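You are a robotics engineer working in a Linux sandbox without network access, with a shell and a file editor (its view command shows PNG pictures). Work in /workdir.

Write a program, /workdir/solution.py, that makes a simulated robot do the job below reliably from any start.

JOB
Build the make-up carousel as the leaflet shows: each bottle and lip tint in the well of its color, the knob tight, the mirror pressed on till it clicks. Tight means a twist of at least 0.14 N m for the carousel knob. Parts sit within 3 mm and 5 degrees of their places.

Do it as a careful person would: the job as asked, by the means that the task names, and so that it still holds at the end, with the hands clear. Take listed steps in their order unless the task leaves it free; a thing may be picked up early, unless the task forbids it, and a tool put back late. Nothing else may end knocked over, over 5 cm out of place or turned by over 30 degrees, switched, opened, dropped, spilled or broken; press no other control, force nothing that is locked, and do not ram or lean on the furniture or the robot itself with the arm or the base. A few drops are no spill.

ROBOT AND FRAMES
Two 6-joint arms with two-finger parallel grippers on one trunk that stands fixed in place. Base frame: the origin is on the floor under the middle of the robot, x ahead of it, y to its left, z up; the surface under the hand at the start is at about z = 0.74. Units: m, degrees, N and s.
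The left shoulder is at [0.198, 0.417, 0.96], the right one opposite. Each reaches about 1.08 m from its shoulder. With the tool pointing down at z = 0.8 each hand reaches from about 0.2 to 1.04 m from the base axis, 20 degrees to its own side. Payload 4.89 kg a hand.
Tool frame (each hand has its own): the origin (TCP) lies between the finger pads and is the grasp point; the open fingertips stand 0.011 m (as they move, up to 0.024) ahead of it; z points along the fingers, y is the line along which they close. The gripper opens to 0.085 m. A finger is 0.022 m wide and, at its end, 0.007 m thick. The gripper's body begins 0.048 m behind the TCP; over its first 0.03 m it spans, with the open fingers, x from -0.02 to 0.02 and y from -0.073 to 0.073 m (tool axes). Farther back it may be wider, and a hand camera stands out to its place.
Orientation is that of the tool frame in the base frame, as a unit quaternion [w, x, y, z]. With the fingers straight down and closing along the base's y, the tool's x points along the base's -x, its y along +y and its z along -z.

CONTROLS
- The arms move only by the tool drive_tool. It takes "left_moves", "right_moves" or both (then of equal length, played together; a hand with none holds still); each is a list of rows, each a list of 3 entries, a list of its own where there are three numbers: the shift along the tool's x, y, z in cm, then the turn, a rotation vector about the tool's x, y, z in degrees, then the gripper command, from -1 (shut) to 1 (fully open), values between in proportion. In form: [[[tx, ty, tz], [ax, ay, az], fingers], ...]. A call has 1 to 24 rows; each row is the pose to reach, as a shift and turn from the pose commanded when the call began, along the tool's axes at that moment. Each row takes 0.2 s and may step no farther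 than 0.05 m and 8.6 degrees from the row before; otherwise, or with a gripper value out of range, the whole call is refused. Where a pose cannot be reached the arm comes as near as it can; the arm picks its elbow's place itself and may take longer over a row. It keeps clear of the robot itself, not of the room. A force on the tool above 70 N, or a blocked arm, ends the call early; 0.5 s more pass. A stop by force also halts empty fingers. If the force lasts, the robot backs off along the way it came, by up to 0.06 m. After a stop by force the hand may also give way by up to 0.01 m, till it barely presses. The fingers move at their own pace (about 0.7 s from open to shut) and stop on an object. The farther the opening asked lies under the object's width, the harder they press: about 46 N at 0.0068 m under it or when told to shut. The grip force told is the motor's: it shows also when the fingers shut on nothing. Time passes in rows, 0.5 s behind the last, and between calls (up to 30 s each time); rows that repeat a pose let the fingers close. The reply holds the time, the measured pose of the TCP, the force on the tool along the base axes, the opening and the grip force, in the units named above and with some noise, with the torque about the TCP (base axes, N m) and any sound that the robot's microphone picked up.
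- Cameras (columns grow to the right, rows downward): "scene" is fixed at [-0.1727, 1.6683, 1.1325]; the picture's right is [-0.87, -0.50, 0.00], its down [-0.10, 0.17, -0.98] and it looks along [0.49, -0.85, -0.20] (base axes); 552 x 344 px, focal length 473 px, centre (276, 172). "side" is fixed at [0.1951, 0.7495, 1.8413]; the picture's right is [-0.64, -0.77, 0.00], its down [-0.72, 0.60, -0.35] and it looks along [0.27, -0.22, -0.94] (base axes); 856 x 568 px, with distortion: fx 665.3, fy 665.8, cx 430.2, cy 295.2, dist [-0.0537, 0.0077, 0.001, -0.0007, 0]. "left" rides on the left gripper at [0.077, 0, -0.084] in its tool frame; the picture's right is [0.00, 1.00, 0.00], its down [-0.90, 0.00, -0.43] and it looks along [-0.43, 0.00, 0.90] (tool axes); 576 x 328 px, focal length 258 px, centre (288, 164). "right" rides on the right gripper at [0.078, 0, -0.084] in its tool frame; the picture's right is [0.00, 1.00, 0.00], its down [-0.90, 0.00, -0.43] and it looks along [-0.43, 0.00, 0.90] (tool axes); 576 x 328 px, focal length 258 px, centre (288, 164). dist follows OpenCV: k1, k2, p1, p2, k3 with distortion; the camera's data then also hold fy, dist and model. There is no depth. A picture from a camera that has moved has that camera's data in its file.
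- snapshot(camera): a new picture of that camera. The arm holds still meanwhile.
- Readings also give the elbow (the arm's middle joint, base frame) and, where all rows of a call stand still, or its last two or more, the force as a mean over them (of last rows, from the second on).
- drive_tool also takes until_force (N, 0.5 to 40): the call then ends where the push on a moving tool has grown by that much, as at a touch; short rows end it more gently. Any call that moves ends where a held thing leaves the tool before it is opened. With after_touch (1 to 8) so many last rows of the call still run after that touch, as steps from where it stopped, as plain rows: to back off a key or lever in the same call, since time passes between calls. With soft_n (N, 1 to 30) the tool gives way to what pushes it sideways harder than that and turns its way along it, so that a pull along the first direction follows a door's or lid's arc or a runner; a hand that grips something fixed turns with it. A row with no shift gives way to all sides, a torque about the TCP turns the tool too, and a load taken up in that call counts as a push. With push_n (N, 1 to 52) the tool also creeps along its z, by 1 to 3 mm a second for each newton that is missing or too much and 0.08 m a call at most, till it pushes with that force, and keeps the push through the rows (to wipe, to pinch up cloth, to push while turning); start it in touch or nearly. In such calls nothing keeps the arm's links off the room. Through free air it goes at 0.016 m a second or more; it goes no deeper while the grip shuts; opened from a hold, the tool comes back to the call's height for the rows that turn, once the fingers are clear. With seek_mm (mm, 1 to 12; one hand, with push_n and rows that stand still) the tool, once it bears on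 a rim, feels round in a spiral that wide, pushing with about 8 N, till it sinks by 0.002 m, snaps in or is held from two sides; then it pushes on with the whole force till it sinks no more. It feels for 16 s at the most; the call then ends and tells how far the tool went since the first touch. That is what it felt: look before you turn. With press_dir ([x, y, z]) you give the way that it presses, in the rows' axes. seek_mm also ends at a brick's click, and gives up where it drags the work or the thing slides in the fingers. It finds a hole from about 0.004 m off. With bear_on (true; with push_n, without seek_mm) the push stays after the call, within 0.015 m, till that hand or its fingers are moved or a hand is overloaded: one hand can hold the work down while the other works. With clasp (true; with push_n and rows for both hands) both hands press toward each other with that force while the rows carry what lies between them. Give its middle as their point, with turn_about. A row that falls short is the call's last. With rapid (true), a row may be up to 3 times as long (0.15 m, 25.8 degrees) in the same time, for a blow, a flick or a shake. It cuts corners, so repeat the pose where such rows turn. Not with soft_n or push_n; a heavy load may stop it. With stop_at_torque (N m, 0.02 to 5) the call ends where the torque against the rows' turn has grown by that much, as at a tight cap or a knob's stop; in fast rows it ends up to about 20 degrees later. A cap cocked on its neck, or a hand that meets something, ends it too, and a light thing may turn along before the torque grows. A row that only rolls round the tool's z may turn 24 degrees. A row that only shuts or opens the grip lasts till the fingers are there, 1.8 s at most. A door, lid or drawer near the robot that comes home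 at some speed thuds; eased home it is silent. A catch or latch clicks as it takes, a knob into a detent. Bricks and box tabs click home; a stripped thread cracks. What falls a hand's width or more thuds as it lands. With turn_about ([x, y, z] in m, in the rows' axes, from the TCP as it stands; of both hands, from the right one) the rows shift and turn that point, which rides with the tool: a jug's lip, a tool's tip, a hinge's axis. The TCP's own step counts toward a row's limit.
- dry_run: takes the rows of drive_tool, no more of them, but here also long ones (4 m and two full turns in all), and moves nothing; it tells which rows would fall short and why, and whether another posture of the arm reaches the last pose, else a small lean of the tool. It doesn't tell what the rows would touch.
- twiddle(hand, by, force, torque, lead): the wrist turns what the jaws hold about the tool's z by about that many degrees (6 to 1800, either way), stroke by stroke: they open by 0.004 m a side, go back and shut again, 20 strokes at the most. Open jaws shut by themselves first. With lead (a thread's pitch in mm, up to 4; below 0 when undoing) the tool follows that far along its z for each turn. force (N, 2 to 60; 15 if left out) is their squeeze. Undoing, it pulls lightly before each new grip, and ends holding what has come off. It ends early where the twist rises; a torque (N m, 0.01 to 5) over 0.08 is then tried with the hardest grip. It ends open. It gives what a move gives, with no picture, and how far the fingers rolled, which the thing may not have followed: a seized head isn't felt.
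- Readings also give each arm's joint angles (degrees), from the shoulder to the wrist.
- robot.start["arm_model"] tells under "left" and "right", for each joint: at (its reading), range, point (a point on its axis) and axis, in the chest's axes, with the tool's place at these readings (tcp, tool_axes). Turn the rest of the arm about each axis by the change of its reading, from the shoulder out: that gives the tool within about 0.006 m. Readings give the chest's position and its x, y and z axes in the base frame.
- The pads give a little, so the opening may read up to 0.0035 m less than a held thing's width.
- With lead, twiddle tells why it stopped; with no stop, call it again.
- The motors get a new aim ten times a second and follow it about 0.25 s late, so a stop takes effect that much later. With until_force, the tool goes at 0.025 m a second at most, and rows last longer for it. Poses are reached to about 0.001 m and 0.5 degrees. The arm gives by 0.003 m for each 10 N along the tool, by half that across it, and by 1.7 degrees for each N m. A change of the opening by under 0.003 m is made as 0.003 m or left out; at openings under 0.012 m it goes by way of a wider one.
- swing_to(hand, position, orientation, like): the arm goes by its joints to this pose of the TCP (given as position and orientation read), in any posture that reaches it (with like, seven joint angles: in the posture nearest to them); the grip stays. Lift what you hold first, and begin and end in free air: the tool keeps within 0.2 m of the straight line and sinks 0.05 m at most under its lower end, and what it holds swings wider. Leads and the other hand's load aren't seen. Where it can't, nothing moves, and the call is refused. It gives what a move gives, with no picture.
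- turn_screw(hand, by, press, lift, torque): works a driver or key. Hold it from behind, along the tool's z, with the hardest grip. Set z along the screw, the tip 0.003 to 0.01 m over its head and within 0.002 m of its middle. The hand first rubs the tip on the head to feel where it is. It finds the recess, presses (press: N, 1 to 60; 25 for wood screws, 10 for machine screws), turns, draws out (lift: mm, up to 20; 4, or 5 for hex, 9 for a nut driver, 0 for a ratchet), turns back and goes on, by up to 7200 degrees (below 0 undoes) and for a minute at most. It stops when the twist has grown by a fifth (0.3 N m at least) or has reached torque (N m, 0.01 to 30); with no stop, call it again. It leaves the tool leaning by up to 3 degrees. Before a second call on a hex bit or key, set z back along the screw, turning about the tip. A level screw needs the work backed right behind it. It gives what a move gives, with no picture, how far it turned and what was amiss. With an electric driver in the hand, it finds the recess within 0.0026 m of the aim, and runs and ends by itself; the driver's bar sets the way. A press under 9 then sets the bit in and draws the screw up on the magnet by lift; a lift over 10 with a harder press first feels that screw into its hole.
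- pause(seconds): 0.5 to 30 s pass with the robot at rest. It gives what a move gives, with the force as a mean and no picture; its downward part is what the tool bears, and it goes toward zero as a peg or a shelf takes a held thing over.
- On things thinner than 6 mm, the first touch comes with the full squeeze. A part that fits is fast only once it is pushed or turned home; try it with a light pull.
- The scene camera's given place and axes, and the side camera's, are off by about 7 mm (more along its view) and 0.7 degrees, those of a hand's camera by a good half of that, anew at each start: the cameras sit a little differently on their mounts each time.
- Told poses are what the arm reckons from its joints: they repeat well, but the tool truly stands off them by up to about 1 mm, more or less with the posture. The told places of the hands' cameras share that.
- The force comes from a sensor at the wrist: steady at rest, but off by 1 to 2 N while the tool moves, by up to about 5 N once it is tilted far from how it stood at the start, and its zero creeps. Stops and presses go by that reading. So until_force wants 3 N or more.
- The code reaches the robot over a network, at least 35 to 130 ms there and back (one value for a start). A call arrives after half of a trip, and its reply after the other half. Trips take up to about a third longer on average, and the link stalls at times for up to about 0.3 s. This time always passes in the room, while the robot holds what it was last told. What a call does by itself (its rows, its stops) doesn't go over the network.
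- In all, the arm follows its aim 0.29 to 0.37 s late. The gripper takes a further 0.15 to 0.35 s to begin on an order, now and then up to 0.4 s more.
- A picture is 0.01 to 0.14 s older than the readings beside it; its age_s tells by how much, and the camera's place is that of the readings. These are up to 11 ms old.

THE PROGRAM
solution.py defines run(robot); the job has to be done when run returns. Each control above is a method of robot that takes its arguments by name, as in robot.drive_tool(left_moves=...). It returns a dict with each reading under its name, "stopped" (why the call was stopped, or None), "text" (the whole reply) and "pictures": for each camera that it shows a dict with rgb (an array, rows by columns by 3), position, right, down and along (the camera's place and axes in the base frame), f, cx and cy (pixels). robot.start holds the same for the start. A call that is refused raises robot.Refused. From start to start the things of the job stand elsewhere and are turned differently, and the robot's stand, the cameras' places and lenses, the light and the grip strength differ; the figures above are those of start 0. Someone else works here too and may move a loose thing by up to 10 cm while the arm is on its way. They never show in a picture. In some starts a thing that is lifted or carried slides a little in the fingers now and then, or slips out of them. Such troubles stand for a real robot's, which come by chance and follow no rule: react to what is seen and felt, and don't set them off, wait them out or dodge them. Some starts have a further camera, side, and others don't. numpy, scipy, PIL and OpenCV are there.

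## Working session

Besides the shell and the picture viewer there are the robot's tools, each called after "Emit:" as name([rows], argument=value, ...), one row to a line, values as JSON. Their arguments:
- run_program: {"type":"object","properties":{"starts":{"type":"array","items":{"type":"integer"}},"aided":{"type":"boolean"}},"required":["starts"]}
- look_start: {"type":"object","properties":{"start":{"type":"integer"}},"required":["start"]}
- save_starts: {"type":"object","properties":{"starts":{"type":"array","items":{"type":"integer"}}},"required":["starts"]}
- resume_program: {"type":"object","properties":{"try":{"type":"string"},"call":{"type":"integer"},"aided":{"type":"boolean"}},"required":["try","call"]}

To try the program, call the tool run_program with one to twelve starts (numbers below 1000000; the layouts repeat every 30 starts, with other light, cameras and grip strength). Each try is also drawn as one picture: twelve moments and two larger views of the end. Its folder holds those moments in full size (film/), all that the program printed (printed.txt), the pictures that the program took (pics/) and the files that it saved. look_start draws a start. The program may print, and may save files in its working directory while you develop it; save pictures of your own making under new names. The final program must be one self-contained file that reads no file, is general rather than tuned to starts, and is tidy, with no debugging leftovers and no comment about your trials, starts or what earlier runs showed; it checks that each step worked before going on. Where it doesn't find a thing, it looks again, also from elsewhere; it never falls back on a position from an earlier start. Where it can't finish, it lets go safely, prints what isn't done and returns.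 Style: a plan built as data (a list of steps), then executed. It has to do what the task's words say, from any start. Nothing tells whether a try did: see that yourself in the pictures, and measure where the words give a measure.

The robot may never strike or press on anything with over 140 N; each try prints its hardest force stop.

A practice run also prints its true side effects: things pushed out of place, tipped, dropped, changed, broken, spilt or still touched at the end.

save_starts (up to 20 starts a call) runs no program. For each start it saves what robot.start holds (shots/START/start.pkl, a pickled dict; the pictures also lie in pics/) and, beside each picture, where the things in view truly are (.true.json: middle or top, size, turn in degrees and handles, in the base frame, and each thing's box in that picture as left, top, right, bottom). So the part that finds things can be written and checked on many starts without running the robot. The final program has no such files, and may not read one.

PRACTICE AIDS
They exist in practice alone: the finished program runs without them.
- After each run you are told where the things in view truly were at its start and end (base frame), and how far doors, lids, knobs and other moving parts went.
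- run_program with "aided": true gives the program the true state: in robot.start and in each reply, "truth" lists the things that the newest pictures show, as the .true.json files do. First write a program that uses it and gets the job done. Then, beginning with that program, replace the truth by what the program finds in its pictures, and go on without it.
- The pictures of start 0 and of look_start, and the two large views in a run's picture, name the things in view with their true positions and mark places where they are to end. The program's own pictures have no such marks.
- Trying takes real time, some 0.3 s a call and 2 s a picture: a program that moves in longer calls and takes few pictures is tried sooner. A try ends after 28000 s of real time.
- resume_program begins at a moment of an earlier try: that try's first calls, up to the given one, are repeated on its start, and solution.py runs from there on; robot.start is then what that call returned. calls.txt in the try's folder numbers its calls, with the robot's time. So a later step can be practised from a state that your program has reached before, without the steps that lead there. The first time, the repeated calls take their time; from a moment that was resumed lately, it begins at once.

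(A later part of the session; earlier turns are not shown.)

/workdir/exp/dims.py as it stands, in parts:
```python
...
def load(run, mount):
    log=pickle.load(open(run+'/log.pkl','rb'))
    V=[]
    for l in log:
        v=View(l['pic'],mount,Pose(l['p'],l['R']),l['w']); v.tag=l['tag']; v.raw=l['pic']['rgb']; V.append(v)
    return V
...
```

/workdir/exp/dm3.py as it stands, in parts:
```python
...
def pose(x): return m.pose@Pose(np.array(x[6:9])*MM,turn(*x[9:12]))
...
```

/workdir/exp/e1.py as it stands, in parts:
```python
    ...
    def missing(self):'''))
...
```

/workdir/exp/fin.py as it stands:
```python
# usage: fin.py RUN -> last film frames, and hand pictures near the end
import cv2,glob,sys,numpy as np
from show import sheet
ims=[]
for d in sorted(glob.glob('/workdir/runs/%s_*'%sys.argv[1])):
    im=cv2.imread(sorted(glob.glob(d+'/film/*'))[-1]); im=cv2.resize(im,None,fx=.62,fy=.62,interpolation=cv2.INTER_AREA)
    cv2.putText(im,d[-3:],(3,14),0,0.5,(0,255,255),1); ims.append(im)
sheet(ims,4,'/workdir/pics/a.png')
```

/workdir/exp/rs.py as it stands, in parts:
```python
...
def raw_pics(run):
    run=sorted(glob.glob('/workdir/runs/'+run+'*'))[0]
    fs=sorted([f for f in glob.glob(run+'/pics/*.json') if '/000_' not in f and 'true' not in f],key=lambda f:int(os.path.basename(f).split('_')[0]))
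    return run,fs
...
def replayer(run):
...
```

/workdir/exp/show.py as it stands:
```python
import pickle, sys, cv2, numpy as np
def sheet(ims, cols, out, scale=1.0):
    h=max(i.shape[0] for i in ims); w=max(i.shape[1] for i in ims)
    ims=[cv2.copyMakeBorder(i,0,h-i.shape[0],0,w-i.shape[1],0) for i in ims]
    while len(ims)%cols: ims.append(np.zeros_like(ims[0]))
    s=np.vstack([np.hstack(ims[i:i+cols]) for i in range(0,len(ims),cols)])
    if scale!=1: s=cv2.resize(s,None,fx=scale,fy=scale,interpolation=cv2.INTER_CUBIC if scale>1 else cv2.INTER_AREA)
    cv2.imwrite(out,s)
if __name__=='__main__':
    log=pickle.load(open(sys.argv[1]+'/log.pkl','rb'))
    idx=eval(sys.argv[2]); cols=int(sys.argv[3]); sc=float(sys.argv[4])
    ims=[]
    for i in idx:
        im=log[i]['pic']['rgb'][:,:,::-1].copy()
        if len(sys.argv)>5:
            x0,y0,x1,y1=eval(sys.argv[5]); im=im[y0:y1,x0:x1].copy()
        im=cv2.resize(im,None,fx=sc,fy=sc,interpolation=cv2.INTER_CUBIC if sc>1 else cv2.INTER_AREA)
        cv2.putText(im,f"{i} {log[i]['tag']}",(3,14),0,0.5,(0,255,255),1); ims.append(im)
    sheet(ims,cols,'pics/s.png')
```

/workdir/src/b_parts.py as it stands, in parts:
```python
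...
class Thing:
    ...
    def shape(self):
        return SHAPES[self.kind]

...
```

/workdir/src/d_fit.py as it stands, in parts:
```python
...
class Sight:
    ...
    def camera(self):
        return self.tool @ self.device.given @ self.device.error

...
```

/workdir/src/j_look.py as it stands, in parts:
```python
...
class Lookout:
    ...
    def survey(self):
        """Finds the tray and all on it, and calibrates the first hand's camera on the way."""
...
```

Emit:
run_program(starts=[160,161,162,163,164,165,166,167,168,169])

```text
start 160: the program ran to its end; ended at 2281 s after 1201 calls; force stops 0; side effects: none; picture: runs/051_start160/film.png
truly, at the start (base frame, m): carousel foot middle [0.774, 0.16, 0.829], turned -135.0 degrees; turntable bearing middle [0.733, 0.41, 0.751], turned -58.0 degrees; large carousel tier middle [1.01, 0.4, 0.765], turned 45.0 degrees; carousel divider middle [0.509, -0.064, 0.773], turned -135.0 degrees; carousel divider middle [0.535, -0.089, 0.773], turned -135.0 degrees; carousel divider middle [0.56, -0.115, 0.773], turned -135.0 degrees; carousel divider middle [0.585, -0.14, 0.773], turned -135.0 degrees; red nail lacquer middle [0.598, 0.173, 0.779], turned -87.0 degrees; teal nail lacquer middle [0.787, 0.445, 0.779], turned -4.0 degrees; yellow nail lacquer middle [0.493, 0.135, 0.779], turned -163.0 degrees; blue nail lacquer middle [0.878, 0.456, 0.779], turned -13.0 degrees; carousel spacer middle [0.632, 0.357, 0.752], turned 39.0 degrees; small carousel tier middle [0.622, -0.022, 0.767], turned 47.0 degrees; pink lip tint middle [0.631, 0.129, 0.781], turned 152.0 degrees; orange lip tint middle [0.663, 0.072, 0.781], turned -10.0 degrees; purple lip tint middle [0.624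, 0.279, 0.781], turned 169.0 degrees
truly, at the end (base frame, m): carousel foot middle [0.771, 0.155, 0.829], turned -141.0 degrees; turntable bearing middle [0.771, 0.155, 0.772], turned -54.0 degrees; large carousel tier middle [0.77, 0.155, 0.794], turned 40.0 degrees; carousel divider middle [0.813, 0.191, 0.807], turned 41.0 degrees; carousel divider middle [0.733, 0.199, 0.807], turned 130.0 degrees; carousel divider middle [0.727, 0.118, 0.807], turned -140.0 degrees; carousel divider middle [0.807, 0.111, 0.807], turned 130.0 degrees; red nail lacquer middle [0.775, 0.22, 0.813], turned -108.0 degrees; teal nail lacquer middle [0.705, 0.16, 0.813], turned -39.0 degrees; yellow nail lacquer middle [0.764, 0.09, 0.813], turned 177.0 degrees; blue nail lacquer middle [0.835, 0.149, 0.813], turned -47.0 degrees; carousel spacer middle [0.77, 0.155, 0.834], turned -43.0 degrees; small carousel tier middle [0.77, 0.155, 0.876], turned 40.0 degrees; pink lip tint middle [0.8, 0.18, 0.895], turned -168.0 degrees; orange lip tint middle [0.746, 0.184, 0.895], turned -31.0 degrees; purple lip tint middle [0.741, 0.13, 0.895], turned -165.0 degrees
Trying again: the spacer does not go in.
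Trying again: the fingers have missed the knob.
The knob is tight at 0.22 N m.
The carousel is built, and the mirror has clicked.

start 161: the program ran to its end; ended at 1490 s after 890 calls; force stops 0; side effects: none; picture: runs/051_start161/film.png
truly, at the start (base frame, m): carousel foot middle [0.754, -0.062, 0.829], turned -135.0 degrees; turntable bearing middle [0.697, 0.141, 0.752], turned -2.0 degrees; large carousel tier middle [0.962, 0.111, 0.765], turned -141.0 degrees; carousel divider middle [0.489, -0.285, 0.773], turned -135.0 degrees; carousel divider middle [0.514, -0.31, 0.773], turned -135.0 degrees; carousel divider middle [0.539, -0.336, 0.773], turned -135.0 degrees; carousel divider middle [0.565, -0.361, 0.773], turned -135.0 degrees; red nail lacquer middle [0.519, -0.022, 0.779], turned -131.0 degrees; teal nail lacquer middle [0.772, 0.23, 0.779], turned -9.0 degrees; yellow nail lacquer middle [0.567, -0.081, 0.779], turned 100.0 degrees; blue nail lacquer middle [0.881, 0.221, 0.779], turned -43.0 degrees; carousel spacer middle [0.622, -0.128, 0.771], turned -97.0 degrees; small carousel tier middle [0.661, -0.225, 0.767], turned -135.0 degrees; pink lip tint middle [0.648, 0.045, 0.781], turned -146.0 degrees; orange lip tint middle [0.58, 0.044, 0.781], turned 50.0 degrees; purple lip tint middle [0.464, -0.14, 0.781], turned -61.0 degrees
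truly, at the end (base frame, m): carousel foot middle [0.753, -0.062, 0.829], turned -135.0 degrees; turntable bearing middle [0.753, -0.062, 0.772], turned 10.0 degrees; large carousel tier middle [0.753, -0.062, 0.794], turned -136.0 degrees; carousel divider middle [0.713, -0.101, 0.807], turned 44.0 degrees; carousel divider middle [0.793, -0.103, 0.807], turned -46.0 degrees; carousel divider middle [0.793, -0.022, 0.807], turned -136.0 degrees; carousel divider middle [0.713, -0.021, 0.807], turned 134.0 degrees; red nail lacquer middle [0.752, -0.127, 0.813], turned -149.0 degrees; teal nail lacquer middle [0.819, -0.063, 0.813], turned -40.0 degrees; yellow nail lacquer middle [0.754, 0.003, 0.813], turned 101.0 degrees; blue nail lacquer middle [0.688, -0.06, 0.813], turned -74.0 degrees; carousel spacer middle [0.752, -0.062, 0.834], turned -68.0 degrees; small carousel tier middle [0.753, -0.061, 0.876], turned -137.0 degrees; pink lip tint middle [0.725, -0.087, 0.895], turned -102.0 degrees; orange lip tint middle [0.779, -0.089, 0.895], turned 48.0 degrees; purple lip tint middle [0.781, -0.035, 0.895], turned 28.0 degrees
Trying again: the left arm fell short: out of reach.
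The knob is tight at 0.22 N m.
The carousel is built, and the mirror has clicked.

start 162: the program ran to its end; ended at 1451 s after 890 calls; force stops 0; side effects: none; picture: runs/051_start162/film.png
truly, at the start (base frame, m): carousel foot middle [0.774, -0.052, 0.829], turned -135.0 degrees; turntable bearing middle [0.804, 0.146, 0.752], turned -61.0 degrees; large carousel tier middle [0.95, 0.103, 0.765], turned -135.0 degrees; carousel divider middle [0.509, -0.276, 0.773], turned -135.0 degrees; carousel divider middle [0.535, -0.301, 0.773], turned -135.0 degrees; carousel divider middle [0.56, -0.327, 0.773], turned -135.0 degrees; carousel divider middle [0.585, -0.352, 0.773], turned -135.0 degrees; red nail lacquer middle [0.676, 0.132, 0.779], turned 28.0 degrees; teal nail lacquer middle [0.798, 0.226, 0.779], turned -130.0 degrees; yellow nail lacquer middle [0.428, -0.117, 0.779], turned 23.0 degrees; blue nail lacquer middle [0.923, 0.259, 0.779], turned 89.0 degrees; carousel spacer middle [0.629, -0.098, 0.771], turned -135.0 degrees; small carousel tier middle [0.663, -0.256, 0.767], turned -148.0 degrees; pink lip tint middle [0.513, -0.064, 0.781], turned 108.0 degrees; orange lip tint middle [0.541, -0.011, 0.781], turned -108.0 degrees; purple lip tint middle [0.6, -0.057, 0.781], turned 61.0 degrees
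truly, at the end (base frame, m): carousel foot middle [0.774, -0.052, 0.829], turned -135.0 degrees; turntable bearing middle [0.774, -0.052, 0.772], turned -52.0 degrees; large carousel tier middle [0.773, -0.053, 0.794], turned -134.0 degrees; carousel divider middle [0.734, -0.094, 0.807], turned 46.0 degrees; carousel divider middle [0.814, -0.092, 0.807], turned -44.0 degrees; carousel divider middle [0.812, -0.012, 0.807], turned -134.0 degrees; carousel divider middle [0.732, -0.013, 0.807], turned 136.0 degrees; red nail lacquer middle [0.775, -0.118, 0.813], turned -1.0 degrees; teal nail lacquer middle [0.838, -0.052, 0.813], turned -158.0 degrees; yellow nail lacquer middle [0.772, 0.012, 0.813], turned 40.0 degrees; blue nail lacquer middle [0.708, -0.054, 0.813], turned 60.0 degrees; carousel spacer middle [0.774, -0.052, 0.834], turned 165.0 degrees; small carousel tier middle [0.774, -0.053, 0.876], turned -135.0 degrees; pink lip tint middle [0.747, -0.08, 0.895], turned 169.0 degrees; orange lip tint middle [0.801, -0.079, 0.895], turned -107.0 degrees; purple lip tint middle [0.8, -0.026, 0.895], turned 138.0 degrees
Trying again: the divider is not on its seat.
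The knob is tight at 0.22 N m.
The carousel is built, and the mirror has clicked.

start 163: the program ran to its end; ended at 1277 s after 810 calls; force stops 0; side effects: none; picture: runs/051_start163/film.png
truly, at the start (base frame, m): carousel foot middle [0.849, 0.113, 0.829], turned 112.0 degrees; turntable bearing middle [0.786, 0.28, 0.752], turned -102.0 degrees; large carousel tier middle [1.021, 0.245, 0.765], turned -135.0 degrees; carousel divider middle [0.58, -0.134, 0.773], turned -135.0 degrees; carousel divider middle [0.605, -0.16, 0.773], turned -135.0 degrees; carousel divider middle [0.631, -0.185, 0.773], turned -135.0 degrees; carousel divider middle [0.656, -0.211, 0.773], turned -135.0 degrees; red nail lacquer middle [0.707, 0.202, 0.779], turned -72.0 degrees; teal nail lacquer middle [0.957, 0.452, 0.779], turned -74.0 degrees; yellow nail lacquer middle [0.717, 0.037, 0.779], turned -5.0 degrees; blue nail lacquer middle [0.993, 0.398, 0.779], turned -167.0 degrees; carousel spacer middle [0.52, 0.045, 0.771], turned -107.0 degrees; small carousel tier middle [0.752, -0.074, 0.767], turned -135.0 degrees; pink lip tint middle [0.49, -0.016, 0.781], turned 98.0 degrees; orange lip tint middle [0.593, 0.03, 0.781], turned 131.0 degrees; purple lip tint middle [0.759, 0.22, 0.781], turned 101.0 degrees
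truly, at the end (base frame, m): carousel foot middle [0.849, 0.113, 0.829], turned 111.0 degrees; turntable bearing middle [0.849, 0.113, 0.772], turned -56.0 degrees; large carousel tier middle [0.849, 0.113, 0.794], turned -134.0 degrees; carousel divider middle [0.81, 0.073, 0.807], turned -134.0 degrees; carousel divider middle [0.89, 0.074, 0.807], turned 136.0 degrees; carousel divider middle [0.888, 0.154, 0.807], turned 46.0 degrees; carousel divider middle [0.809, 0.152, 0.807], turned 136.0 degrees; red nail lacquer middle [0.851, 0.048, 0.813], turned -101.0 degrees; teal nail lacquer middle [0.914, 0.115, 0.813], turned -103.0 degrees; yellow nail lacquer middle [0.848, 0.178, 0.813], turned -19.0 degrees; blue nail lacquer middle [0.785, 0.112, 0.813], turned 179.0 degrees; carousel spacer middle [0.849, 0.113, 0.834], turned -69.0 degrees; small carousel tier middle [0.849, 0.113, 0.876], turned -134.0 degrees; pink lip tint middle [0.823, 0.086, 0.895], turned 160.0 degrees; orange lip tint middle [0.877, 0.087, 0.895], turned 133.0 degrees; purple lip tint middle [0.876, 0.141, 0.895], turned 132.0 degrees
The knob is tight at 0.25 N m.
The carousel is built, and the mirror has clicked.

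start 164: the program ran to its end; ended at 1396 s after 834 calls; force stops 0; side effects: none; picture: runs/051_start164/film.png
truly, at the start (base frame, m): carousel foot middle [0.774, 0.089, 0.829], turned -135.0 degrees; turntable bearing middle [0.733, 0.296, 0.752], turned -174.0 degrees; large carousel tier middle [0.95, 0.245, 0.765], turned -135.0 degrees; carousel divider middle [0.509, -0.134, 0.773], turned -135.0 degrees; carousel divider middle [0.535, -0.16, 0.773], turned -135.0 degrees; carousel divider middle [0.56, -0.185, 0.773], turned -135.0 degrees; carousel divider middle [0.585, -0.211, 0.773], turned -135.0 degrees; red nail lacquer middle [0.566, 0.143, 0.779], turned 126.0 degrees; teal nail lacquer middle [0.894, 0.444, 0.779], turned 97.0 degrees; yellow nail lacquer middle [0.512, 0.017, 0.779], turned 103.0 degrees; blue nail lacquer middle [0.921, 0.393, 0.779], turned -67.0 degrees; carousel spacer middle [0.544, -0.042, 0.771], turned 145.0 degrees; small carousel tier middle [0.682, -0.074, 0.767], turned -135.0 degrees; pink lip tint middle [0.687, 0.224, 0.781], turned 179.0 degrees; orange lip tint middle [0.489, 0.069, 0.781], turned -170.0 degrees; purple lip tint middle [0.619, 0.202, 0.781], turned -131.0 degrees
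truly, at the end (base frame, m): carousel foot middle [0.774, 0.089, 0.829], turned -135.0 degrees; turntable bearing middle [0.774, 0.089, 0.772], turned 141.0 degrees; large carousel tier middle [0.774, 0.089, 0.794], turned -135.0 degrees; carousel divider middle [0.733, 0.049, 0.807], turned -136.0 degrees; carousel divider middle [0.814, 0.048, 0.807], turned -45.0 degrees; carousel divider middle [0.815, 0.129, 0.807], turned 45.0 degrees; carousel divider middle [0.734, 0.129, 0.807], turned 135.0 degrees; red nail lacquer middle [0.774, 0.024, 0.813], turned 110.0 degrees; teal nail lacquer middle [0.839, 0.088, 0.813], turned 65.0 degrees; yellow nail lacquer middle [0.775, 0.154, 0.813], turned 103.0 degrees; blue nail lacquer middle [0.709, 0.089, 0.813], turned -82.0 degrees; carousel spacer middle [0.773, 0.089, 0.834], turned 174.0 degrees; small carousel tier middle [0.774, 0.089, 0.876], turned -136.0 degrees; pink lip tint middle [0.746, 0.062, 0.895], turned -152.0 degrees; orange lip tint middle [0.8, 0.061, 0.895], turned -170.0 degrees; purple lip tint middle [0.801, 0.115, 0.895], turned -72.0 degrees
The knob is tight at 0.22 N m.
The carousel is built, and the mirror has clicked.

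start 165: the program ran to its end; ended at 1342 s after 807 calls; force stops 0; side effects: none; picture: runs/051_start165/film.png
truly, at the start (base frame, m): carousel foot middle [0.844, -0.052, 0.829], turned -135.0 degrees; turntable bearing middle [0.811, 0.155, 0.752], turned 31.0 degrees; large carousel tier middle [1.021, 0.103, 0.765], turned -135.0 degrees; carousel divider middle [0.58, -0.276, 0.773], turned -135.0 degrees; carousel divider middle [0.605, -0.301, 0.773], turned -135.0 degrees; carousel divider middle [0.631, -0.327, 0.773], turned -135.0 degrees; carousel divider middle [0.656, -0.352, 0.773], turned -135.0 degrees; red nail lacquer middle [0.646, -0.045, 0.779], turned -135.0 degrees; teal nail lacquer middle [0.911, 0.175, 0.779], turned -56.0 degrees; yellow nail lacquer middle [0.569, -0.101, 0.779], turned -175.0 degrees; blue nail lacquer middle [0.96, 0.281, 0.779], turned 104.0 degrees; carousel spacer middle [0.626, -0.19, 0.771], turned 171.0 degrees; small carousel tier middle [0.767, -0.204, 0.767], turned -142.0 degrees; pink lip tint middle [0.626, -0.108, 0.781], turned 88.0 degrees; orange lip tint middle [0.743, 0.008, 0.781], turned 158.0 degrees; purple lip tint middle [0.665, -0.007, 0.781], turned -64.0 degrees
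truly, at the end (base frame, m): carousel foot middle [0.844, -0.053, 0.829], turned -135.0 degrees; turntable bearing middle [0.844, -0.053, 0.772], turned -6.0 degrees; large carousel tier middle [0.844, -0.053, 0.794], turned -134.0 degrees; carousel divider middle [0.804, -0.093, 0.807], turned 46.0 degrees; carousel divider middle [0.885, -0.093, 0.807], turned -44.0 degrees; carousel divider middle [0.884, -0.012, 0.807], turned -134.0 degrees; carousel divider middle [0.803, -0.013, 0.807], turned 136.0 degrees; red nail lacquer middle [0.845, -0.118, 0.813], turned -165.0 degrees; teal nail lacquer middle [0.909, -0.052, 0.813], turned -68.0 degrees; yellow nail lacquer middle [0.843, 0.012, 0.813], turned -158.0 degrees; blue nail lacquer middle [0.779, -0.053, 0.813], turned 75.0 degrees; carousel spacer middle [0.844, -0.053, 0.834], turned -143.0 degrees; small carousel tier middle [0.844, -0.052, 0.876], turned -134.0 degrees; pink lip tint middle [0.818, -0.08, 0.895], turned 134.0 degrees; orange lip tint middle [0.872, -0.078, 0.895], turned 128.0 degrees; purple lip tint middle [0.871, -0.025, 0.895], turned -18.0 degrees
The knob is tight at 0.22 N m.
The carousel is built, and the mirror has clicked.

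start 166: the program ran to its end; ended at 1945 s after 1184 calls; force stops 0; side effects: none; picture: runs/051_start166/film.png
truly, at the start (base frame, m): carousel foot middle [0.434, 0.56, 0.829], turned -90.0 degrees; turntable bearing middle [0.215, 0.611, 0.749], turned 83.0 degrees; large carousel tier middle [0.449, 0.795, 0.765], turned -90.0 degrees; carousel divider middle [0.405, 0.215, 0.773], turned -90.0 degrees; carousel divider middle [0.441, 0.215, 0.773], turned -90.0 degrees; carousel divider middle [0.477, 0.215, 0.773], turned -90.0 degrees; carousel divider middle [0.513, 0.215, 0.773], turned -90.0 degrees; red nail lacquer middle [0.386, 0.29, 0.779], turned 123.0 degrees; teal nail lacquer middle [0.29, 0.736, 0.779], turned -52.0 degrees; yellow nail lacquer middle [0.339, 0.416, 0.779], turned -170.0 degrees; blue nail lacquer middle [0.302, 0.861, 0.779], turned 28.0 degrees; carousel spacer middle [0.275, 0.434, 0.771], turned 18.0 degrees; small carousel tier middle [0.475, 0.397, 0.767], turned 21.0 degrees; pink lip tint middle [0.251, 0.386, 0.781], turned 1.0 degrees; orange lip tint middle [0.284, 0.63, 0.781], turned -90.0 degrees; purple lip tint middle [0.295, 0.575, 0.781], turned -38.0 degrees
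truly, at the end (base frame, m): carousel foot middle [0.434, 0.56, 0.829], turned -90.0 degrees; turntable bearing middle [0.435, 0.56, 0.772], turned 112.0 degrees; large carousel tier middle [0.434, 0.56, 0.794], turned -90.0 degrees; carousel divider middle [0.434, 0.504, 0.807], turned 90.0 degrees; carousel divider middle [0.491, 0.561, 0.807], turned -180.0 degrees; carousel divider middle [0.434, 0.617, 0.807], turned -90.0 degrees; carousel divider middle [0.377, 0.56, 0.807], turned 0.0 degrees; red nail lacquer middle [0.48, 0.515, 0.813], turned 138.0 degrees; teal nail lacquer middle [0.48, 0.606, 0.813], turned -98.0 degrees; yellow nail lacquer middle [0.388, 0.607, 0.813], turned -140.0 degrees; blue nail lacquer middle [0.389, 0.514, 0.813], turned -1.0 degrees; carousel spacer middle [0.435, 0.56, 0.834], turned 157.0 degrees; small carousel tier middle [0.434, 0.56, 0.876], turned -91.0 degrees; pink lip tint middle [0.434, 0.523, 0.895], turned 105.0 degrees; orange lip tint middle [0.473, 0.56, 0.895], turned -150.0 degrees; purple lip tint middle [0.435, 0.598, 0.895], turned -38.0 degrees
Trying again: the bearing is nowhere to be seen.
Trying again: the bearing is no longer where it was.
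Trying again: the bearing is no longer where it was.
Trying again: the bearing is no longer where it was.
Trying again: the bearing is no longer where it was.
Trying again: the bearing is no longer where it was.
The knob is tight at 0.22 N m.
The carousel is built, and the mirror has clicked.

start 167: the program ran to its end; ended at 1290 s after 808 calls; force stops 0; side effects: none; picture: runs/051_start167/film.png
truly, at the start (base frame, m): carousel foot middle [0.844, 0.089, 0.829], turned -135.0 degrees; turntable bearing middle [0.738, 0.27, 0.752], turned -157.0 degrees; large carousel tier middle [1.021, 0.245, 0.765], turned -135.0 degrees; carousel divider middle [0.58, -0.134, 0.773], turned -135.0 degrees; carousel divider middle [0.605, -0.16, 0.773], turned -135.0 degrees; carousel divider middle [0.631, -0.185, 0.773], turned -135.0 degrees; carousel divider middle [0.656, -0.211, 0.773], turned -135.0 degrees; red nail lacquer middle [0.689, 0.069, 0.779], turned 31.0 degrees; teal nail lacquer middle [0.973, 0.453, 0.779], turned 32.0 degrees; yellow nail lacquer middle [0.687, 0.206, 0.779], turned -69.0 degrees; blue nail lacquer middle [0.944, 0.401, 0.779], turned 149.0 degrees; carousel spacer middle [0.618, -0.042, 0.771], turned -168.0 degrees; small carousel tier middle [0.752, -0.074, 0.767], turned -135.0 degrees; pink lip tint middle [0.53, 0.071, 0.773], turned -51.0 degrees; orange lip tint middle [0.71, 0.021, 0.781], turned -123.0 degrees; purple lip tint middle [0.571, 0.088, 0.781], turned 25.0 degrees
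truly, at the end (base frame, m): carousel foot middle [0.843, 0.089, 0.829], turned -135.0 degrees; turntable bearing middle [0.843, 0.089, 0.772], turned 73.0 degrees; large carousel tier middle [0.843, 0.089, 0.794], turned -133.0 degrees; carousel divider middle [0.803, 0.047, 0.807], turned -133.0 degrees; carousel divider middle [0.884, 0.05, 0.807], turned 137.0 degrees; carousel divider middle [0.882, 0.13, 0.807], turned 46.0 degrees; carousel divider middle [0.801, 0.128, 0.807], turned 137.0 degrees; red nail lacquer middle [0.844, 0.024, 0.813], turned 3.0 degrees; teal nail lacquer middle [0.908, 0.09, 0.813], turned 3.0 degrees; yellow nail lacquer middle [0.841, 0.154, 0.813], turned -98.0 degrees; blue nail lacquer middle [0.778, 0.087, 0.813], turned 136.0 degrees; carousel spacer middle [0.843, 0.089, 0.834], turned -140.0 degrees; small carousel tier middle [0.843, 0.089, 0.876], turned -133.0 degrees; pink lip tint middle [0.817, 0.061, 0.895], turned -6.0 degrees; orange lip tint middle [0.871, 0.063, 0.895], turned -136.0 degrees; purple lip tint middle [0.869, 0.116, 0.895], turned 74.0 degrees
The knob is tight at 0.23 N m.
The carousel is built, and the mirror has clicked.

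start 168: the program ran to its end; ended at 1364 s after 843 calls; force stops 0; side effects: none; picture: runs/051_start168/film.png
truly, at the start (base frame, m): carousel foot middle [0.434, 0.61, 0.829], turned -90.0 degrees; turntable bearing middle [0.259, 0.484, 0.752], turned -164.0 degrees; large carousel tier middle [0.449, 0.845, 0.765], turned -90.0 degrees; carousel divider middle [0.405, 0.265, 0.773], turned -90.0 degrees; carousel divider middle [0.441, 0.265, 0.773], turned -90.0 degrees; carousel divider middle [0.477, 0.265, 0.773], turned -90.0 degrees; carousel divider middle [0.513, 0.265, 0.773], turned -90.0 degrees; red nail lacquer middle [0.346, 0.472, 0.779], turned -121.0 degrees; teal nail lacquer middle [0.271, 0.848, 0.779], turned -26.0 degrees; yellow nail lacquer middle [0.239, 0.564, 0.779], turned -14.0 degrees; blue nail lacquer middle [0.317, 0.959, 0.779], turned 24.0 degrees; carousel spacer middle [0.375, 0.353, 0.771], turned 168.0 degrees; small carousel tier middle [0.484, 0.43, 0.767], turned -90.0 degrees; pink lip tint middle [0.292, 0.595, 0.781], turned 41.0 degrees; orange lip tint middle [0.253, 0.749, 0.781], turned 25.0 degrees; purple lip tint middle [0.319, 0.53, 0.781], turned -105.0 degrees
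truly, at the end (base frame, m): carousel foot middle [0.433, 0.61, 0.829], turned -90.0 degrees; turntable bearing middle [0.433, 0.61, 0.772], turned -134.0 degrees; large carousel tier middle [0.433, 0.61, 0.794], turned -91.0 degrees; carousel divider middle [0.431, 0.553, 0.807], turned 89.0 degrees; carousel divider middle [0.49, 0.609, 0.807], turned 179.0 degrees; carousel divider middle [0.434, 0.667, 0.807], turned -90.0 degrees; carousel divider middle [0.377, 0.611, 0.807], turned -1.0 degrees; red nail lacquer middle [0.478, 0.564, 0.813], turned -107.0 degrees; teal nail lacquer middle [0.48, 0.655, 0.813], turned -41.0 degrees; yellow nail lacquer middle [0.388, 0.656, 0.813], turned 1.0 degrees; blue nail lacquer middle [0.387, 0.565, 0.813], turned -7.0 degrees; carousel spacer middle [0.433, 0.61, 0.834], turned 122.0 degrees; small carousel tier middle [0.433, 0.61, 0.876], turned -89.0 degrees; pink lip tint middle [0.433, 0.571, 0.895], turned 71.0 degrees; orange lip tint middle [0.47, 0.61, 0.895], turned -34.0 degrees; purple lip tint middle [0.432, 0.648, 0.895], turned -104.0 degrees
The knob is tight at 0.23 N m.
The carousel is built, and the mirror has clicked.

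start 169: the program ran to its end; ended at 1346 s after 832 calls; force stops 0; side effects: none; picture: runs/051_start169/film.png
truly, at the start (base frame, m): carousel foot middle [0.774, 0.089, 0.829], turned -135.0 degrees; turntable bearing middle [0.737, 0.33, 0.752], turned 78.0 degrees; large carousel tier middle [0.95, 0.245, 0.765], turned -135.0 degrees; carousel divider middle [0.509, -0.134, 0.773], turned -135.0 degrees; carousel divider middle [0.535, -0.16, 0.773], turned -135.0 degrees; carousel divider middle [0.56, -0.185, 0.773], turned -135.0 degrees; carousel divider middle [0.585, -0.211, 0.773], turned -135.0 degrees; red nail lacquer middle [0.546, 0.102, 0.779], turned -96.0 degrees; teal nail lacquer middle [0.818, 0.36, 0.779], turned 158.0 degrees; yellow nail lacquer middle [0.416, -0.021, 0.779], turned -57.0 degrees; blue nail lacquer middle [0.908, 0.386, 0.779], turned 70.0 degrees; carousel spacer middle [0.546, -0.058, 0.771], turned 47.0 degrees; small carousel tier middle [0.648, -0.113, 0.767], turned -20.0 degrees; pink lip tint middle [0.443, 0.011, 0.781], turned -79.0 degrees; orange lip tint middle [0.745, 0.232, 0.781], turned -124.0 degrees; purple lip tint middle [0.635, 0.123, 0.781], turned 174.0 degrees
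truly, at the end (base frame, m): carousel foot middle [0.771, 0.09, 0.829], turned -135.0 degrees; turntable bearing middle [0.771, 0.09, 0.772], turned 52.0 degrees; large carousel tier middle [0.771, 0.09, 0.794], turned -133.0 degrees; carousel divider middle [0.732, 0.049, 0.807], turned -133.0 degrees; carousel divider middle [0.812, 0.052, 0.807], turned 137.0 degrees; carousel divider middle [0.81, 0.132, 0.807], turned 47.0 degrees; carousel divider middle [0.729, 0.129, 0.807], turned 137.0 degrees; red nail lacquer middle [0.773, 0.026, 0.813], turned -109.0 degrees; teal nail lacquer middle [0.836, 0.093, 0.813], turned 146.0 degrees; yellow nail lacquer middle [0.769, 0.155, 0.813], turned -85.0 degrees; blue nail lacquer middle [0.706, 0.088, 0.813], turned 57.0 degrees; carousel spacer middle [0.771, 0.09, 0.834], turned 68.0 degrees; small carousel tier middle [0.772, 0.091, 0.876], turned -133.0 degrees; pink lip tint middle [0.746, 0.063, 0.895], turned -13.0 degrees; orange lip tint middle [0.8, 0.064, 0.895], turned -153.0 degrees; purple lip tint middle [0.798, 0.118, 0.895], turned -124.0 degrees
The knob is tight at 0.23 N m.
The carousel is built, and the mirror has clicked.
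```

```bash
cd /workdir; ls runs/051_start166/pics | wc -l; cd exp; python3 fin.py 051; python3 fin2.py 051 "{160:(.771,.155),161:(.753,-.062),162:(.774,-.052),163:(.849,.113),164:(.774,.089),165:(.844,-.053),166:(.434,.56),167:(.843,.089),168:(.433,.61),169:(.771,.09)}"; python3 - <<'E'
import cv2,numpy as np
a,f0,f2=(cv2.imread('/workdir/pics/%s.png'%n) for n in('a','f0','f2'))
r=lambda im,w:cv2.resize(im,(w,im.shape[0]*w//im.shape[1]),interpolation=cv2.INTER_AREA)
cv2.imwrite('/workdir/pics/b.png',np.vstack([r(a,1500),np.hstack([r(f0,750),r(f2,750)])]))
E
cat ms.py rs.py
```

```text
724
"""montage of raw pics: ms.py RUN t0 t1 cols scale [every]"""
import sys, glob, os, cv2, numpy as np
run, t0, t1, cols, sc = sys.argv[1], float(sys.argv[2]), float(sys.argv[3]), int(sys.argv[4]), float(sys.argv[5])
ev = int(sys.argv[6]) if len(sys.argv) > 6 else 1
T = [(int(l.split()[0]), float(l.split()[1])) for l in open(f'/workdir/runs/{run}/calls.txt') if 'snapshot' in l]
ims = []
for f in sorted(glob.glob(f'/workdir/runs/{run}/pics/*.png'), key=lambda f: int(os.path.basename(f).split('_')[0])):
    n = int(os.path.basename(f).split('_')[0])
    if n:
        c, t = T.pop(0)
        if t0 <= t <= t1: ims.append(((c, t), f))
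out = []
for n, f in ims[::ev]:
    im = cv2.resize(cv2.imread(f), None, fx=sc, fy=sc, interpolation=cv2.INTER_AREA)
    cv2.putText(im, '%d %s %.0fs' % (n[0], os.path.basename(f).split('_')[1][0], n[1]), (3, 12), 0, 0.4, (0, 255, 255), 1); out.append(im)
print(len(out))
out += [out[0] * 0] * (-len(out) % cols)
cv2.imwrite('/workdir/pics/a.png', np.vstack([np.hstack(out[i:i + cols]) for i in range(0, len(out), cols)]))
"""replay the survey of a run from its raw pictures"""
from lib import *
import os
def raw_pics(run):
    run=sorted(glob.glob('/workdir/runs/'+run+'*'))[0]
    fs=sorted([f for f in glob.glob(run+'/pics/*.json') if '/000_' not in f and 'true' not in f],key=lambda f:int(os.path.basename(f).split('_')[0]))
    return run,fs
def load_pic(f):
    pic=json.load(open(f)); pic['rgb']=cv2.imread(f[:-5]+'.png')[:,:,::-1].copy(); return pic
def pose_of(pic): return Pose(pic['position'],Rotation.from_matrix(np.array([pic['right'],pic['down'],pic['along']]).T).as_matrix())
def replayer(run):
    run,fs=raw_pics(run); r=FakeRobot(int(run.split('start')[-1]))
    r.start=dict(r.start,pictures={s:load_pic(f'{run}/pics/000_{s}.json') for s in ('left','right')})
    b=Builder(r); b.used=0; b.views=[]
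    for h in b.hands:
        h.pose=pose_of(r.start['pictures'][h.side])@CAMERA_ON_TOOL.inverse; h.camera=Camera(r.start['pictures'][h.side],h.pose)
    def view_of(i,w=FULL_OPENING):
        h=b.hands['right' in fs[i]]; pic=load_pic(fs[i]); v=View(pic['rgb'],h.camera,pose_of(pic)@h.camera.given.inverse,w,None,None); v.raw=pic['rgb']; return v
    def view(self,target,*a,**k):
        v=view_of(b.used); px=v.project(target)
        if np.linalg.norm(px-(288,164))>25: return None
        b.used+=1; b.views.append(v); return v
    for h in b.hands: h.view=view.__get__(h)
    b.view_of=view_of
    return b
if __name__=='__main__':
    import plan
    b=replayer(sys.argv[1]); b.lookout.survey(); print(b.used,mm(b.scene.leaflet.data[[0,44]],0))
    print([(t.kind,mm(t.middle,0),round(t.pose.tilt),round(float(t.score),2)) for t in b.scene.things], b.scene.missing())
    log=[]
    for step in PLAN[:int(sys.argv[2])]: plan.simulate(b,step,log)
    print('\n'.join(l for c,t,l in log))
```

View /workdir/pics/b.png

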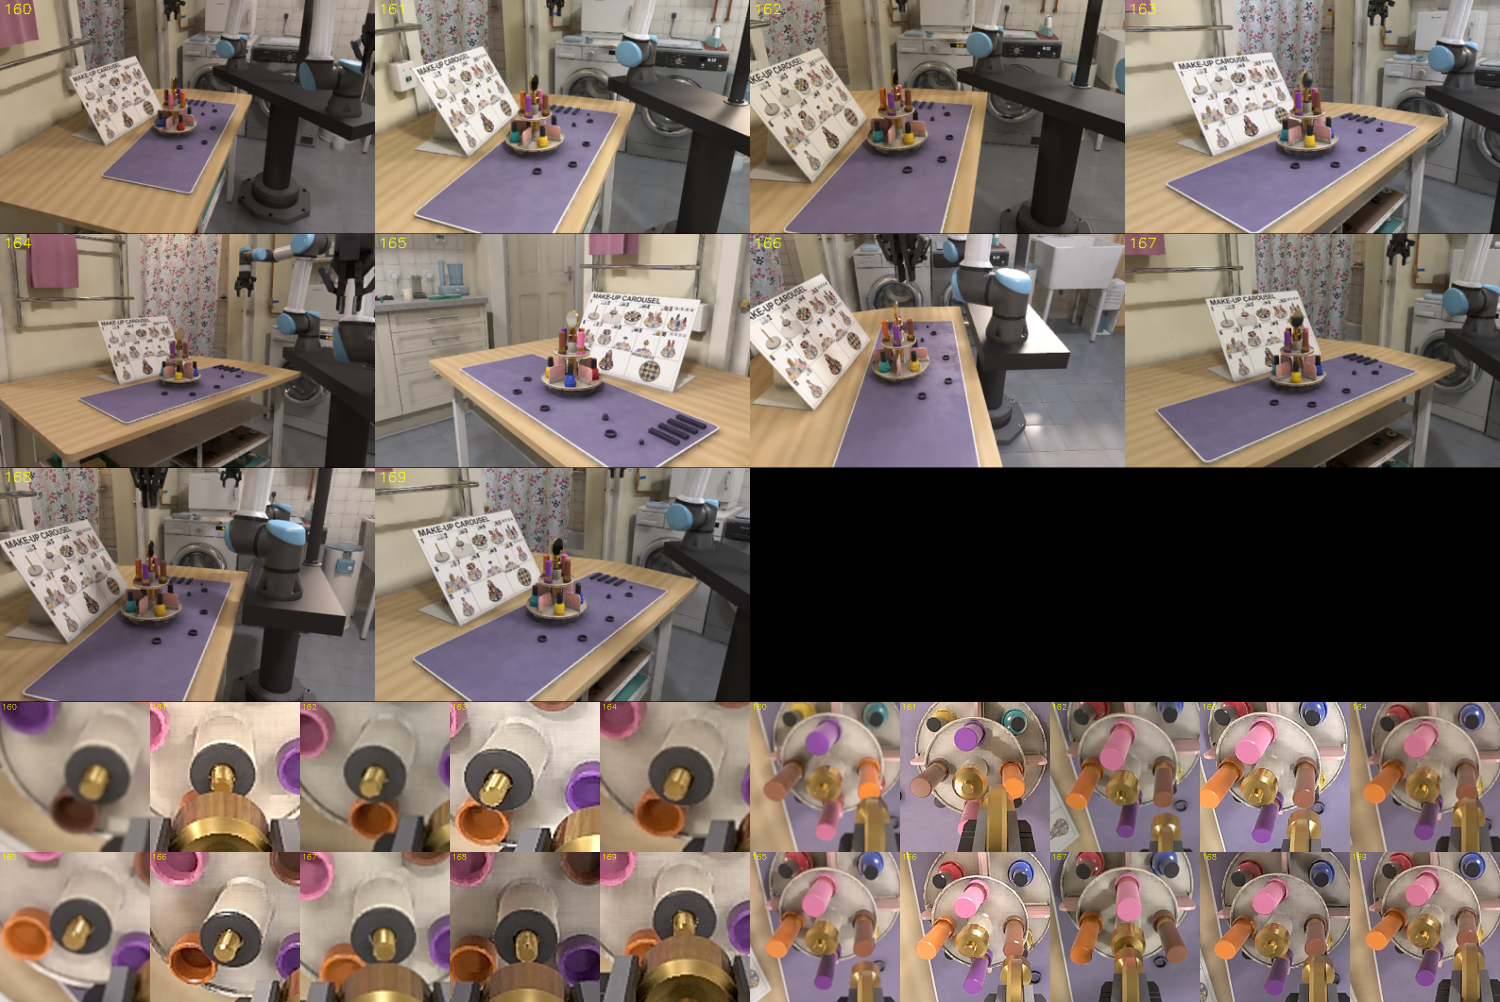

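```bash
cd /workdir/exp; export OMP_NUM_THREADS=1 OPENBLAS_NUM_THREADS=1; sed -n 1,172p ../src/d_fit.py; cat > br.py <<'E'
from rs import *
b=replayer('051_start166'); t=time.time(); b.lookout.survey(); print(b.used,b.scene.missing(),time.time()-t)
pickle.dump(([(t.kind,t.pose.p,t.pose.R,t.score) for t in b.scene.things],b.hands[0].camera.error.p,b.hands[0].camera.error.R,b.hands[0].camera.tray_colour,b.scene.tray.p,b.scene.tray.R,b.scene.tray_half,b.scene.leaflet.data),open('/workdir/pics/s166.pkl','wb'))
run,fs=raw_pics('051_start166'); P=np.array([.215,.611,.749]); ims=[]
for i in range(150):
    J=json.load(open(fs[i])); v=P-J['position']; dz=v@J['along']
    if dz<0.03: continue
    u,w=J['cx']+J['f']*(v@J['right'])/dz,J['cy']+J['f']*(v@J['down'])/dz; R=J['f']*.042/dz
    if not(R*.7<u<576-R*.7 and R*.6<w<328-R*.6): continue
    sc=60/R; im=cv2.warpAffine(cv2.imread(fs[i][:-5]+'.png'),np.array([[sc,0,60-sc*u],[0,sc,60-sc*w]]),(120,120),flags=cv2.INTER_CUBIC)
    cv2.putText(im,str(i)+('r' if 'right' in fs[i] else ''),(3,12),0,0.4,(0,255,255),1); ims.append(im)
sheet(ims,12,'/workdir/pics/a.png'); print(len(ims))
E
python3 br.py
```

```text
# ---------------------------------------------------------------------------
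# Pictures, and fitting a part's edges to them
# ---------------------------------------------------------------------------

EDGE_CHANNELS = np.array([[0.30, 0.45, 0.15], [0.70, -0.70, 0.0], [-0.30, -0.30, 0.60]], np.float32)
FAINT_EDGE = 2.0
DIRECTIONS = 12


TRAY_COLOUR = np.array([0.10, 0.22, 4.7])

# Each paint against the tray, in logarithms: the corners of its patch of hues (red and blue
# over green), the spread about that patch, and its range of brightness.
PAINTS = {
    "tray": ([(0.0, -0.04), (0.0, 0.02)], 0.04, (-0.9, 0.4)),
    "wood": ([(0.02, -0.37), (0.11, -0.56)], 0.035, (-0.4, 0.7)),
    "shade": ([(0.0, -0.12), (0.0, 0.04)], 0.05, (-1.6, -0.4)),
    "marble": ([(-0.06, -0.20), (-0.05, -0.27)], 0.04, (0.15, 1.2)),
    "cream": ([(-0.03, -0.29), (0.01, -0.37)], 0.04, (-0.2, 0.9)),
    "steel": ([(-0.08, -0.20), (-0.04, -0.34)], 0.04, (-0.6, 1.2)),
    "iron": ([(-0.04, -0.10), (-0.05, -0.33)], 0.04, (-1.1, -0.3)),
    "black": ([(-0.03, -0.08), (-0.04, -0.30)], 0.07, (-2.5, -0.55)),
    "rose": ([(0.19, -0.21), (0.27, -0.25)], 0.05, (-0.7, 0.7)),
    "gold": ([(0.17, -0.3), (0.26, -0.6), (0.32, -1.2), (0.2, -1.1), (0.0, -0.7), (-0.04, -0.48), (0.14, -0.5)],
             0.035, (-1.1, 1.0)),
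    "red": ([(0.85, -0.2), (1.9, -0.2), (1.9, 0.05), (0.95, 0.0)], 0.09, (-1.6, -0.1)),
    "teal": ([(-0.50, -0.18), (-2.00, -0.24)], 0.12, (-1.4, 0.4)),
    "yellow": ([(0.14, -1.00), (0.13, -2.30)], 0.09, (-0.8, 0.5)),
    "blue": ([(-0.17, 0.30), (-0.55, 0.80)], 0.11, (-1.5, 0.3)),
    "pink": ([(0.45, 0.00), (0.78, 0.10)], 0.08, (-0.6, 0.7)),
    "orange": ([(0.55, -0.75), (0.70, -1.40)], 0.11, (-0.8, 0.5)),
    "purple": ([(0.38, 0.35), (0.70, 0.85)], 0.11, (-1.4, 0.4)),
    "brown": ([(0.33, -0.27), (0.47, -0.38), (0.52, -0.6), (0.36, -0.55)], 0.04, (-1.7, -0.2)),
}


def as_map(shares):
    """Values from 0 to 1, packed into bytes."""
    return cv2.convertScaleAbs(shares, alpha=255)


def sample(image, pixels):
    """An image's values at fractional pixel positions; those of a packed map come unpacked."""
    grid = np.asarray(pixels, np.float32)
    shape = grid.shape[:-1] + image.shape[2:]
    if not grid.size:
        return np.zeros(shape)
    values = cv2.remap(image, grid.reshape(-1, *grid.shape[-2:]), None, cv2.INTER_LINEAR,
                       borderMode=cv2.BORDER_REPLICATE)
    return values.reshape(shape) * np.float32(1 / 255 if image.dtype == np.uint8 else 1)


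def tally(image, pixels, moves):
    """The sum of a map over the pixels for each move of them all, beside their number."""
    sums = sample(image, pixels.astype(np.float32) + moves[:, None].astype(np.float32)).sum(1)
    return np.array([sums, np.full(len(moves), len(pixels))])


@functools.cache
def hue_chart(name):
    """How much each hue, in hundredths from -2.5 on, looks like the paint."""
    corners, spread, _ = PAINTS[name]
    outside = np.ones((500, 500), np.uint8)
    cv2.fillPoly(outside, [np.round((np.array(corners) + 2.5) * 100).astype(np.int32)], 0)
    return as_map(np.exp(-0.5 * (cv2.distanceTransform(outside, cv2.DIST_L2, 5) / (100 * spread)) ** 2))


class Camera:
    """A hand's camera: its lens, and as they are learnt, its place on the tool and the tray's colour in it."""

    def __init__(self, picture, tool):
        axes = np.array([picture["right"], picture["down"], picture["along"]]).T
        self.given = tool.inverse @ Pose(picture["position"], Rotation.from_matrix(axes).as_matrix())
        self.error = Pose()
        self.focal = picture["f"]
        self.centre = np.array([picture["cx"], picture["cy"]]) - 0.5
        self.size = np.array(np.shape(picture["rgb"])[1::-1])
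        self.tray_colour = TRAY_COLOUR
        self.calibrated = False
        self.balanced(np.asarray(picture["rgb"], np.float32))

    def balanced(self, rgb):
        """A picture's hues and brightness against the tray, whose colour is learnt anew if enough of it shows."""
        logs = np.log(rgb + 6)
        colour = np.dstack([logs[..., [0, 2]] - logs[..., 1:2], np.log(rgb.mean(2) + 6)])
        red, blue, light = np.moveaxis(colour - TRAY_COLOUR, 2, 0)
        on_tray = (np.abs(red + blue) < 0.14) & (np.abs(red - blue) < 0.35) & (light > -0.8)
        if on_tray.mean() > 0.05:
            self.tray_colour = np.median(colour[on_tray], 0)
        return colour - self.tray_colour


class Sight:
    """What a hand's camera has before it, with the tool in some pose."""

    def __init__(self, device, tool, opening, load=None, grip=None):
        self.device, self.tool, self.load = device, tool, load
        self.focal, self.centre, self.size = device.focal, device.centre, device.size
        self.hand = [(tool, gripper_pieces(opening))] + ([(tool @ grip, load.shape.pieces)] if load else [])

    @property
    def camera(self):
        return self.tool @ self.device.given @ self.device.error

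    def project(self, points):
        local = self.camera.inverse @ points
        return self.centre + self.focal * local[..., :2] / np.maximum(local[..., 2:], 1e-4)

    def rays(self, pixels):
        plane = (np.asarray(pixels, float) - self.centre) / self.focal
        return np.concatenate([plane, np.ones_like(plane[..., :1])], -1) @ self.camera.R.T

    def contains(self, pixels, border=4):
        return ((pixels > border) & (pixels < self.size - 1 - border)).all(-1)


class View(Sight):
    """A sight with its picture."""

    def __init__(self, rgb, *sight):
        super().__init__(*sight)
        rgb = cv2.GaussianBlur(np.asarray(rgb, np.float32), (0, 0), 0.7)
        self.channels = rgb @ EDGE_CHANNELS.T
        self.colour = self.device.balanced(rgb).astype(np.float16)
        self.paints = {}

    def paint(self, name):
        """A map of how much each pixel looks like the paint."""
        if name not in self.paints:
            colour = self.colour.astype(np.float32)
            beyond = colour[..., 2] - np.clip(colour[..., 2], *PAINTS[name][2])
            likeness = sample(hue_chart(name), (colour[..., :2] + 2.5) * 100) * np.exp(-0.5 * (beyond / 0.15) ** 2)
            self.paints[name] = as_map(likeness * (1 - self.paint("wood") / 255) if name == "gold" else likeness)
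        return self.paints[name]

    def edge_maps(self):
        """Thinned and blurred edges, one map for each direction, stacked below one another."""
        gx, gy = (cv2.Sobel(self.channels, -1, *order, ksize=3, scale=0.125) for order in ((1, 0), (0, 1)))
        xx, xy, yy = (gx * gx).sum(2), (gx * gy).sum(2), (gy * gy).sum(2)
        angle = 0.5 * np.arctan2(2 * xy, xx - yy)
        strength = np.sqrt(np.hypot(2 * xy, xx - yy))
        here = np.stack(np.meshgrid(*(np.arange(n, dtype=np.float32) for n in self.size)), -1)
        across = np.dstack([np.cos(angle), np.sin(angle)])
        beside = [cv2.remap(strength, here + side * across, None, cv2.INTER_LINEAR) for side in (-1, 1)]
        crest = (strength >= np.maximum(*beside)) * np.clip((strength - 0.4 * FAINT_EDGE) / (1.6 * FAINT_EDGE), 0, 1)
        off = (np.abs(wrap(np.degrees(angle) - 180 * k / DIRECTIONS, 180)) for k in range(DIRECTIONS))
        return np.vstack([as_map(2.6 * cv2.GaussianBlur(crest * np.clip((30 - each) / 15, 0, 1), (0, 0), 0.9))
                          for each in off])

    def edge_support(self, edges, moves):
        """A tally of how well edges of the right direction pass through an outline's points."""
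        direction = np.round(np.arctan2(edges.normals[:, 1], edges.normals[:, 0]) * DIRECTIONS / np.pi) % DIRECTIONS
        return tally(self.edge_maps, edges.pixels + direction[:, None] * [0, self.size[1]], moves)

    def pixels_around(self, thing, count):
        """A grid of about count by count pixels over the thing."""
        corners = self.project(thing.pose @ thing.shape.cloud[::5])
        low, high = np.maximum(corners.min(0) - 3, 1), np.minimum(corners.max(0) + 3, self.size - 2)
        step = max(1.0, np.sqrt(np.maximum(high - low, 0).prod()) / count)
        return np.stack(np.meshgrid(*(np.arange(a, b, step) for a, b in zip(low, high))), -1).reshape(-1, 2)

    def uncovered(self, things=()):
        """A mask of the pixels that neither the hand, its load nor these things cover."""
        mask = np.full(self.size[::-1], 255, np.uint8)
        for pose, pieces in self.hand + [thing.placed for thing in things]:
            for piece in Solids((pose, pieces)).pieces:
                local = (self.camera.inverse @ pose) @ piece.corners(MM)
                if local[:, 2].min() > 0.005:
                    corners = self.centre + self.focal * local[:, :2] / local[:, 2:]
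                    cv2.fillConvexPoly(mask, cv2.convexHull(corners.round().astype(np.int32)), 0)
        return mask
26 ['bearing'] 161.82582759857178
91
```

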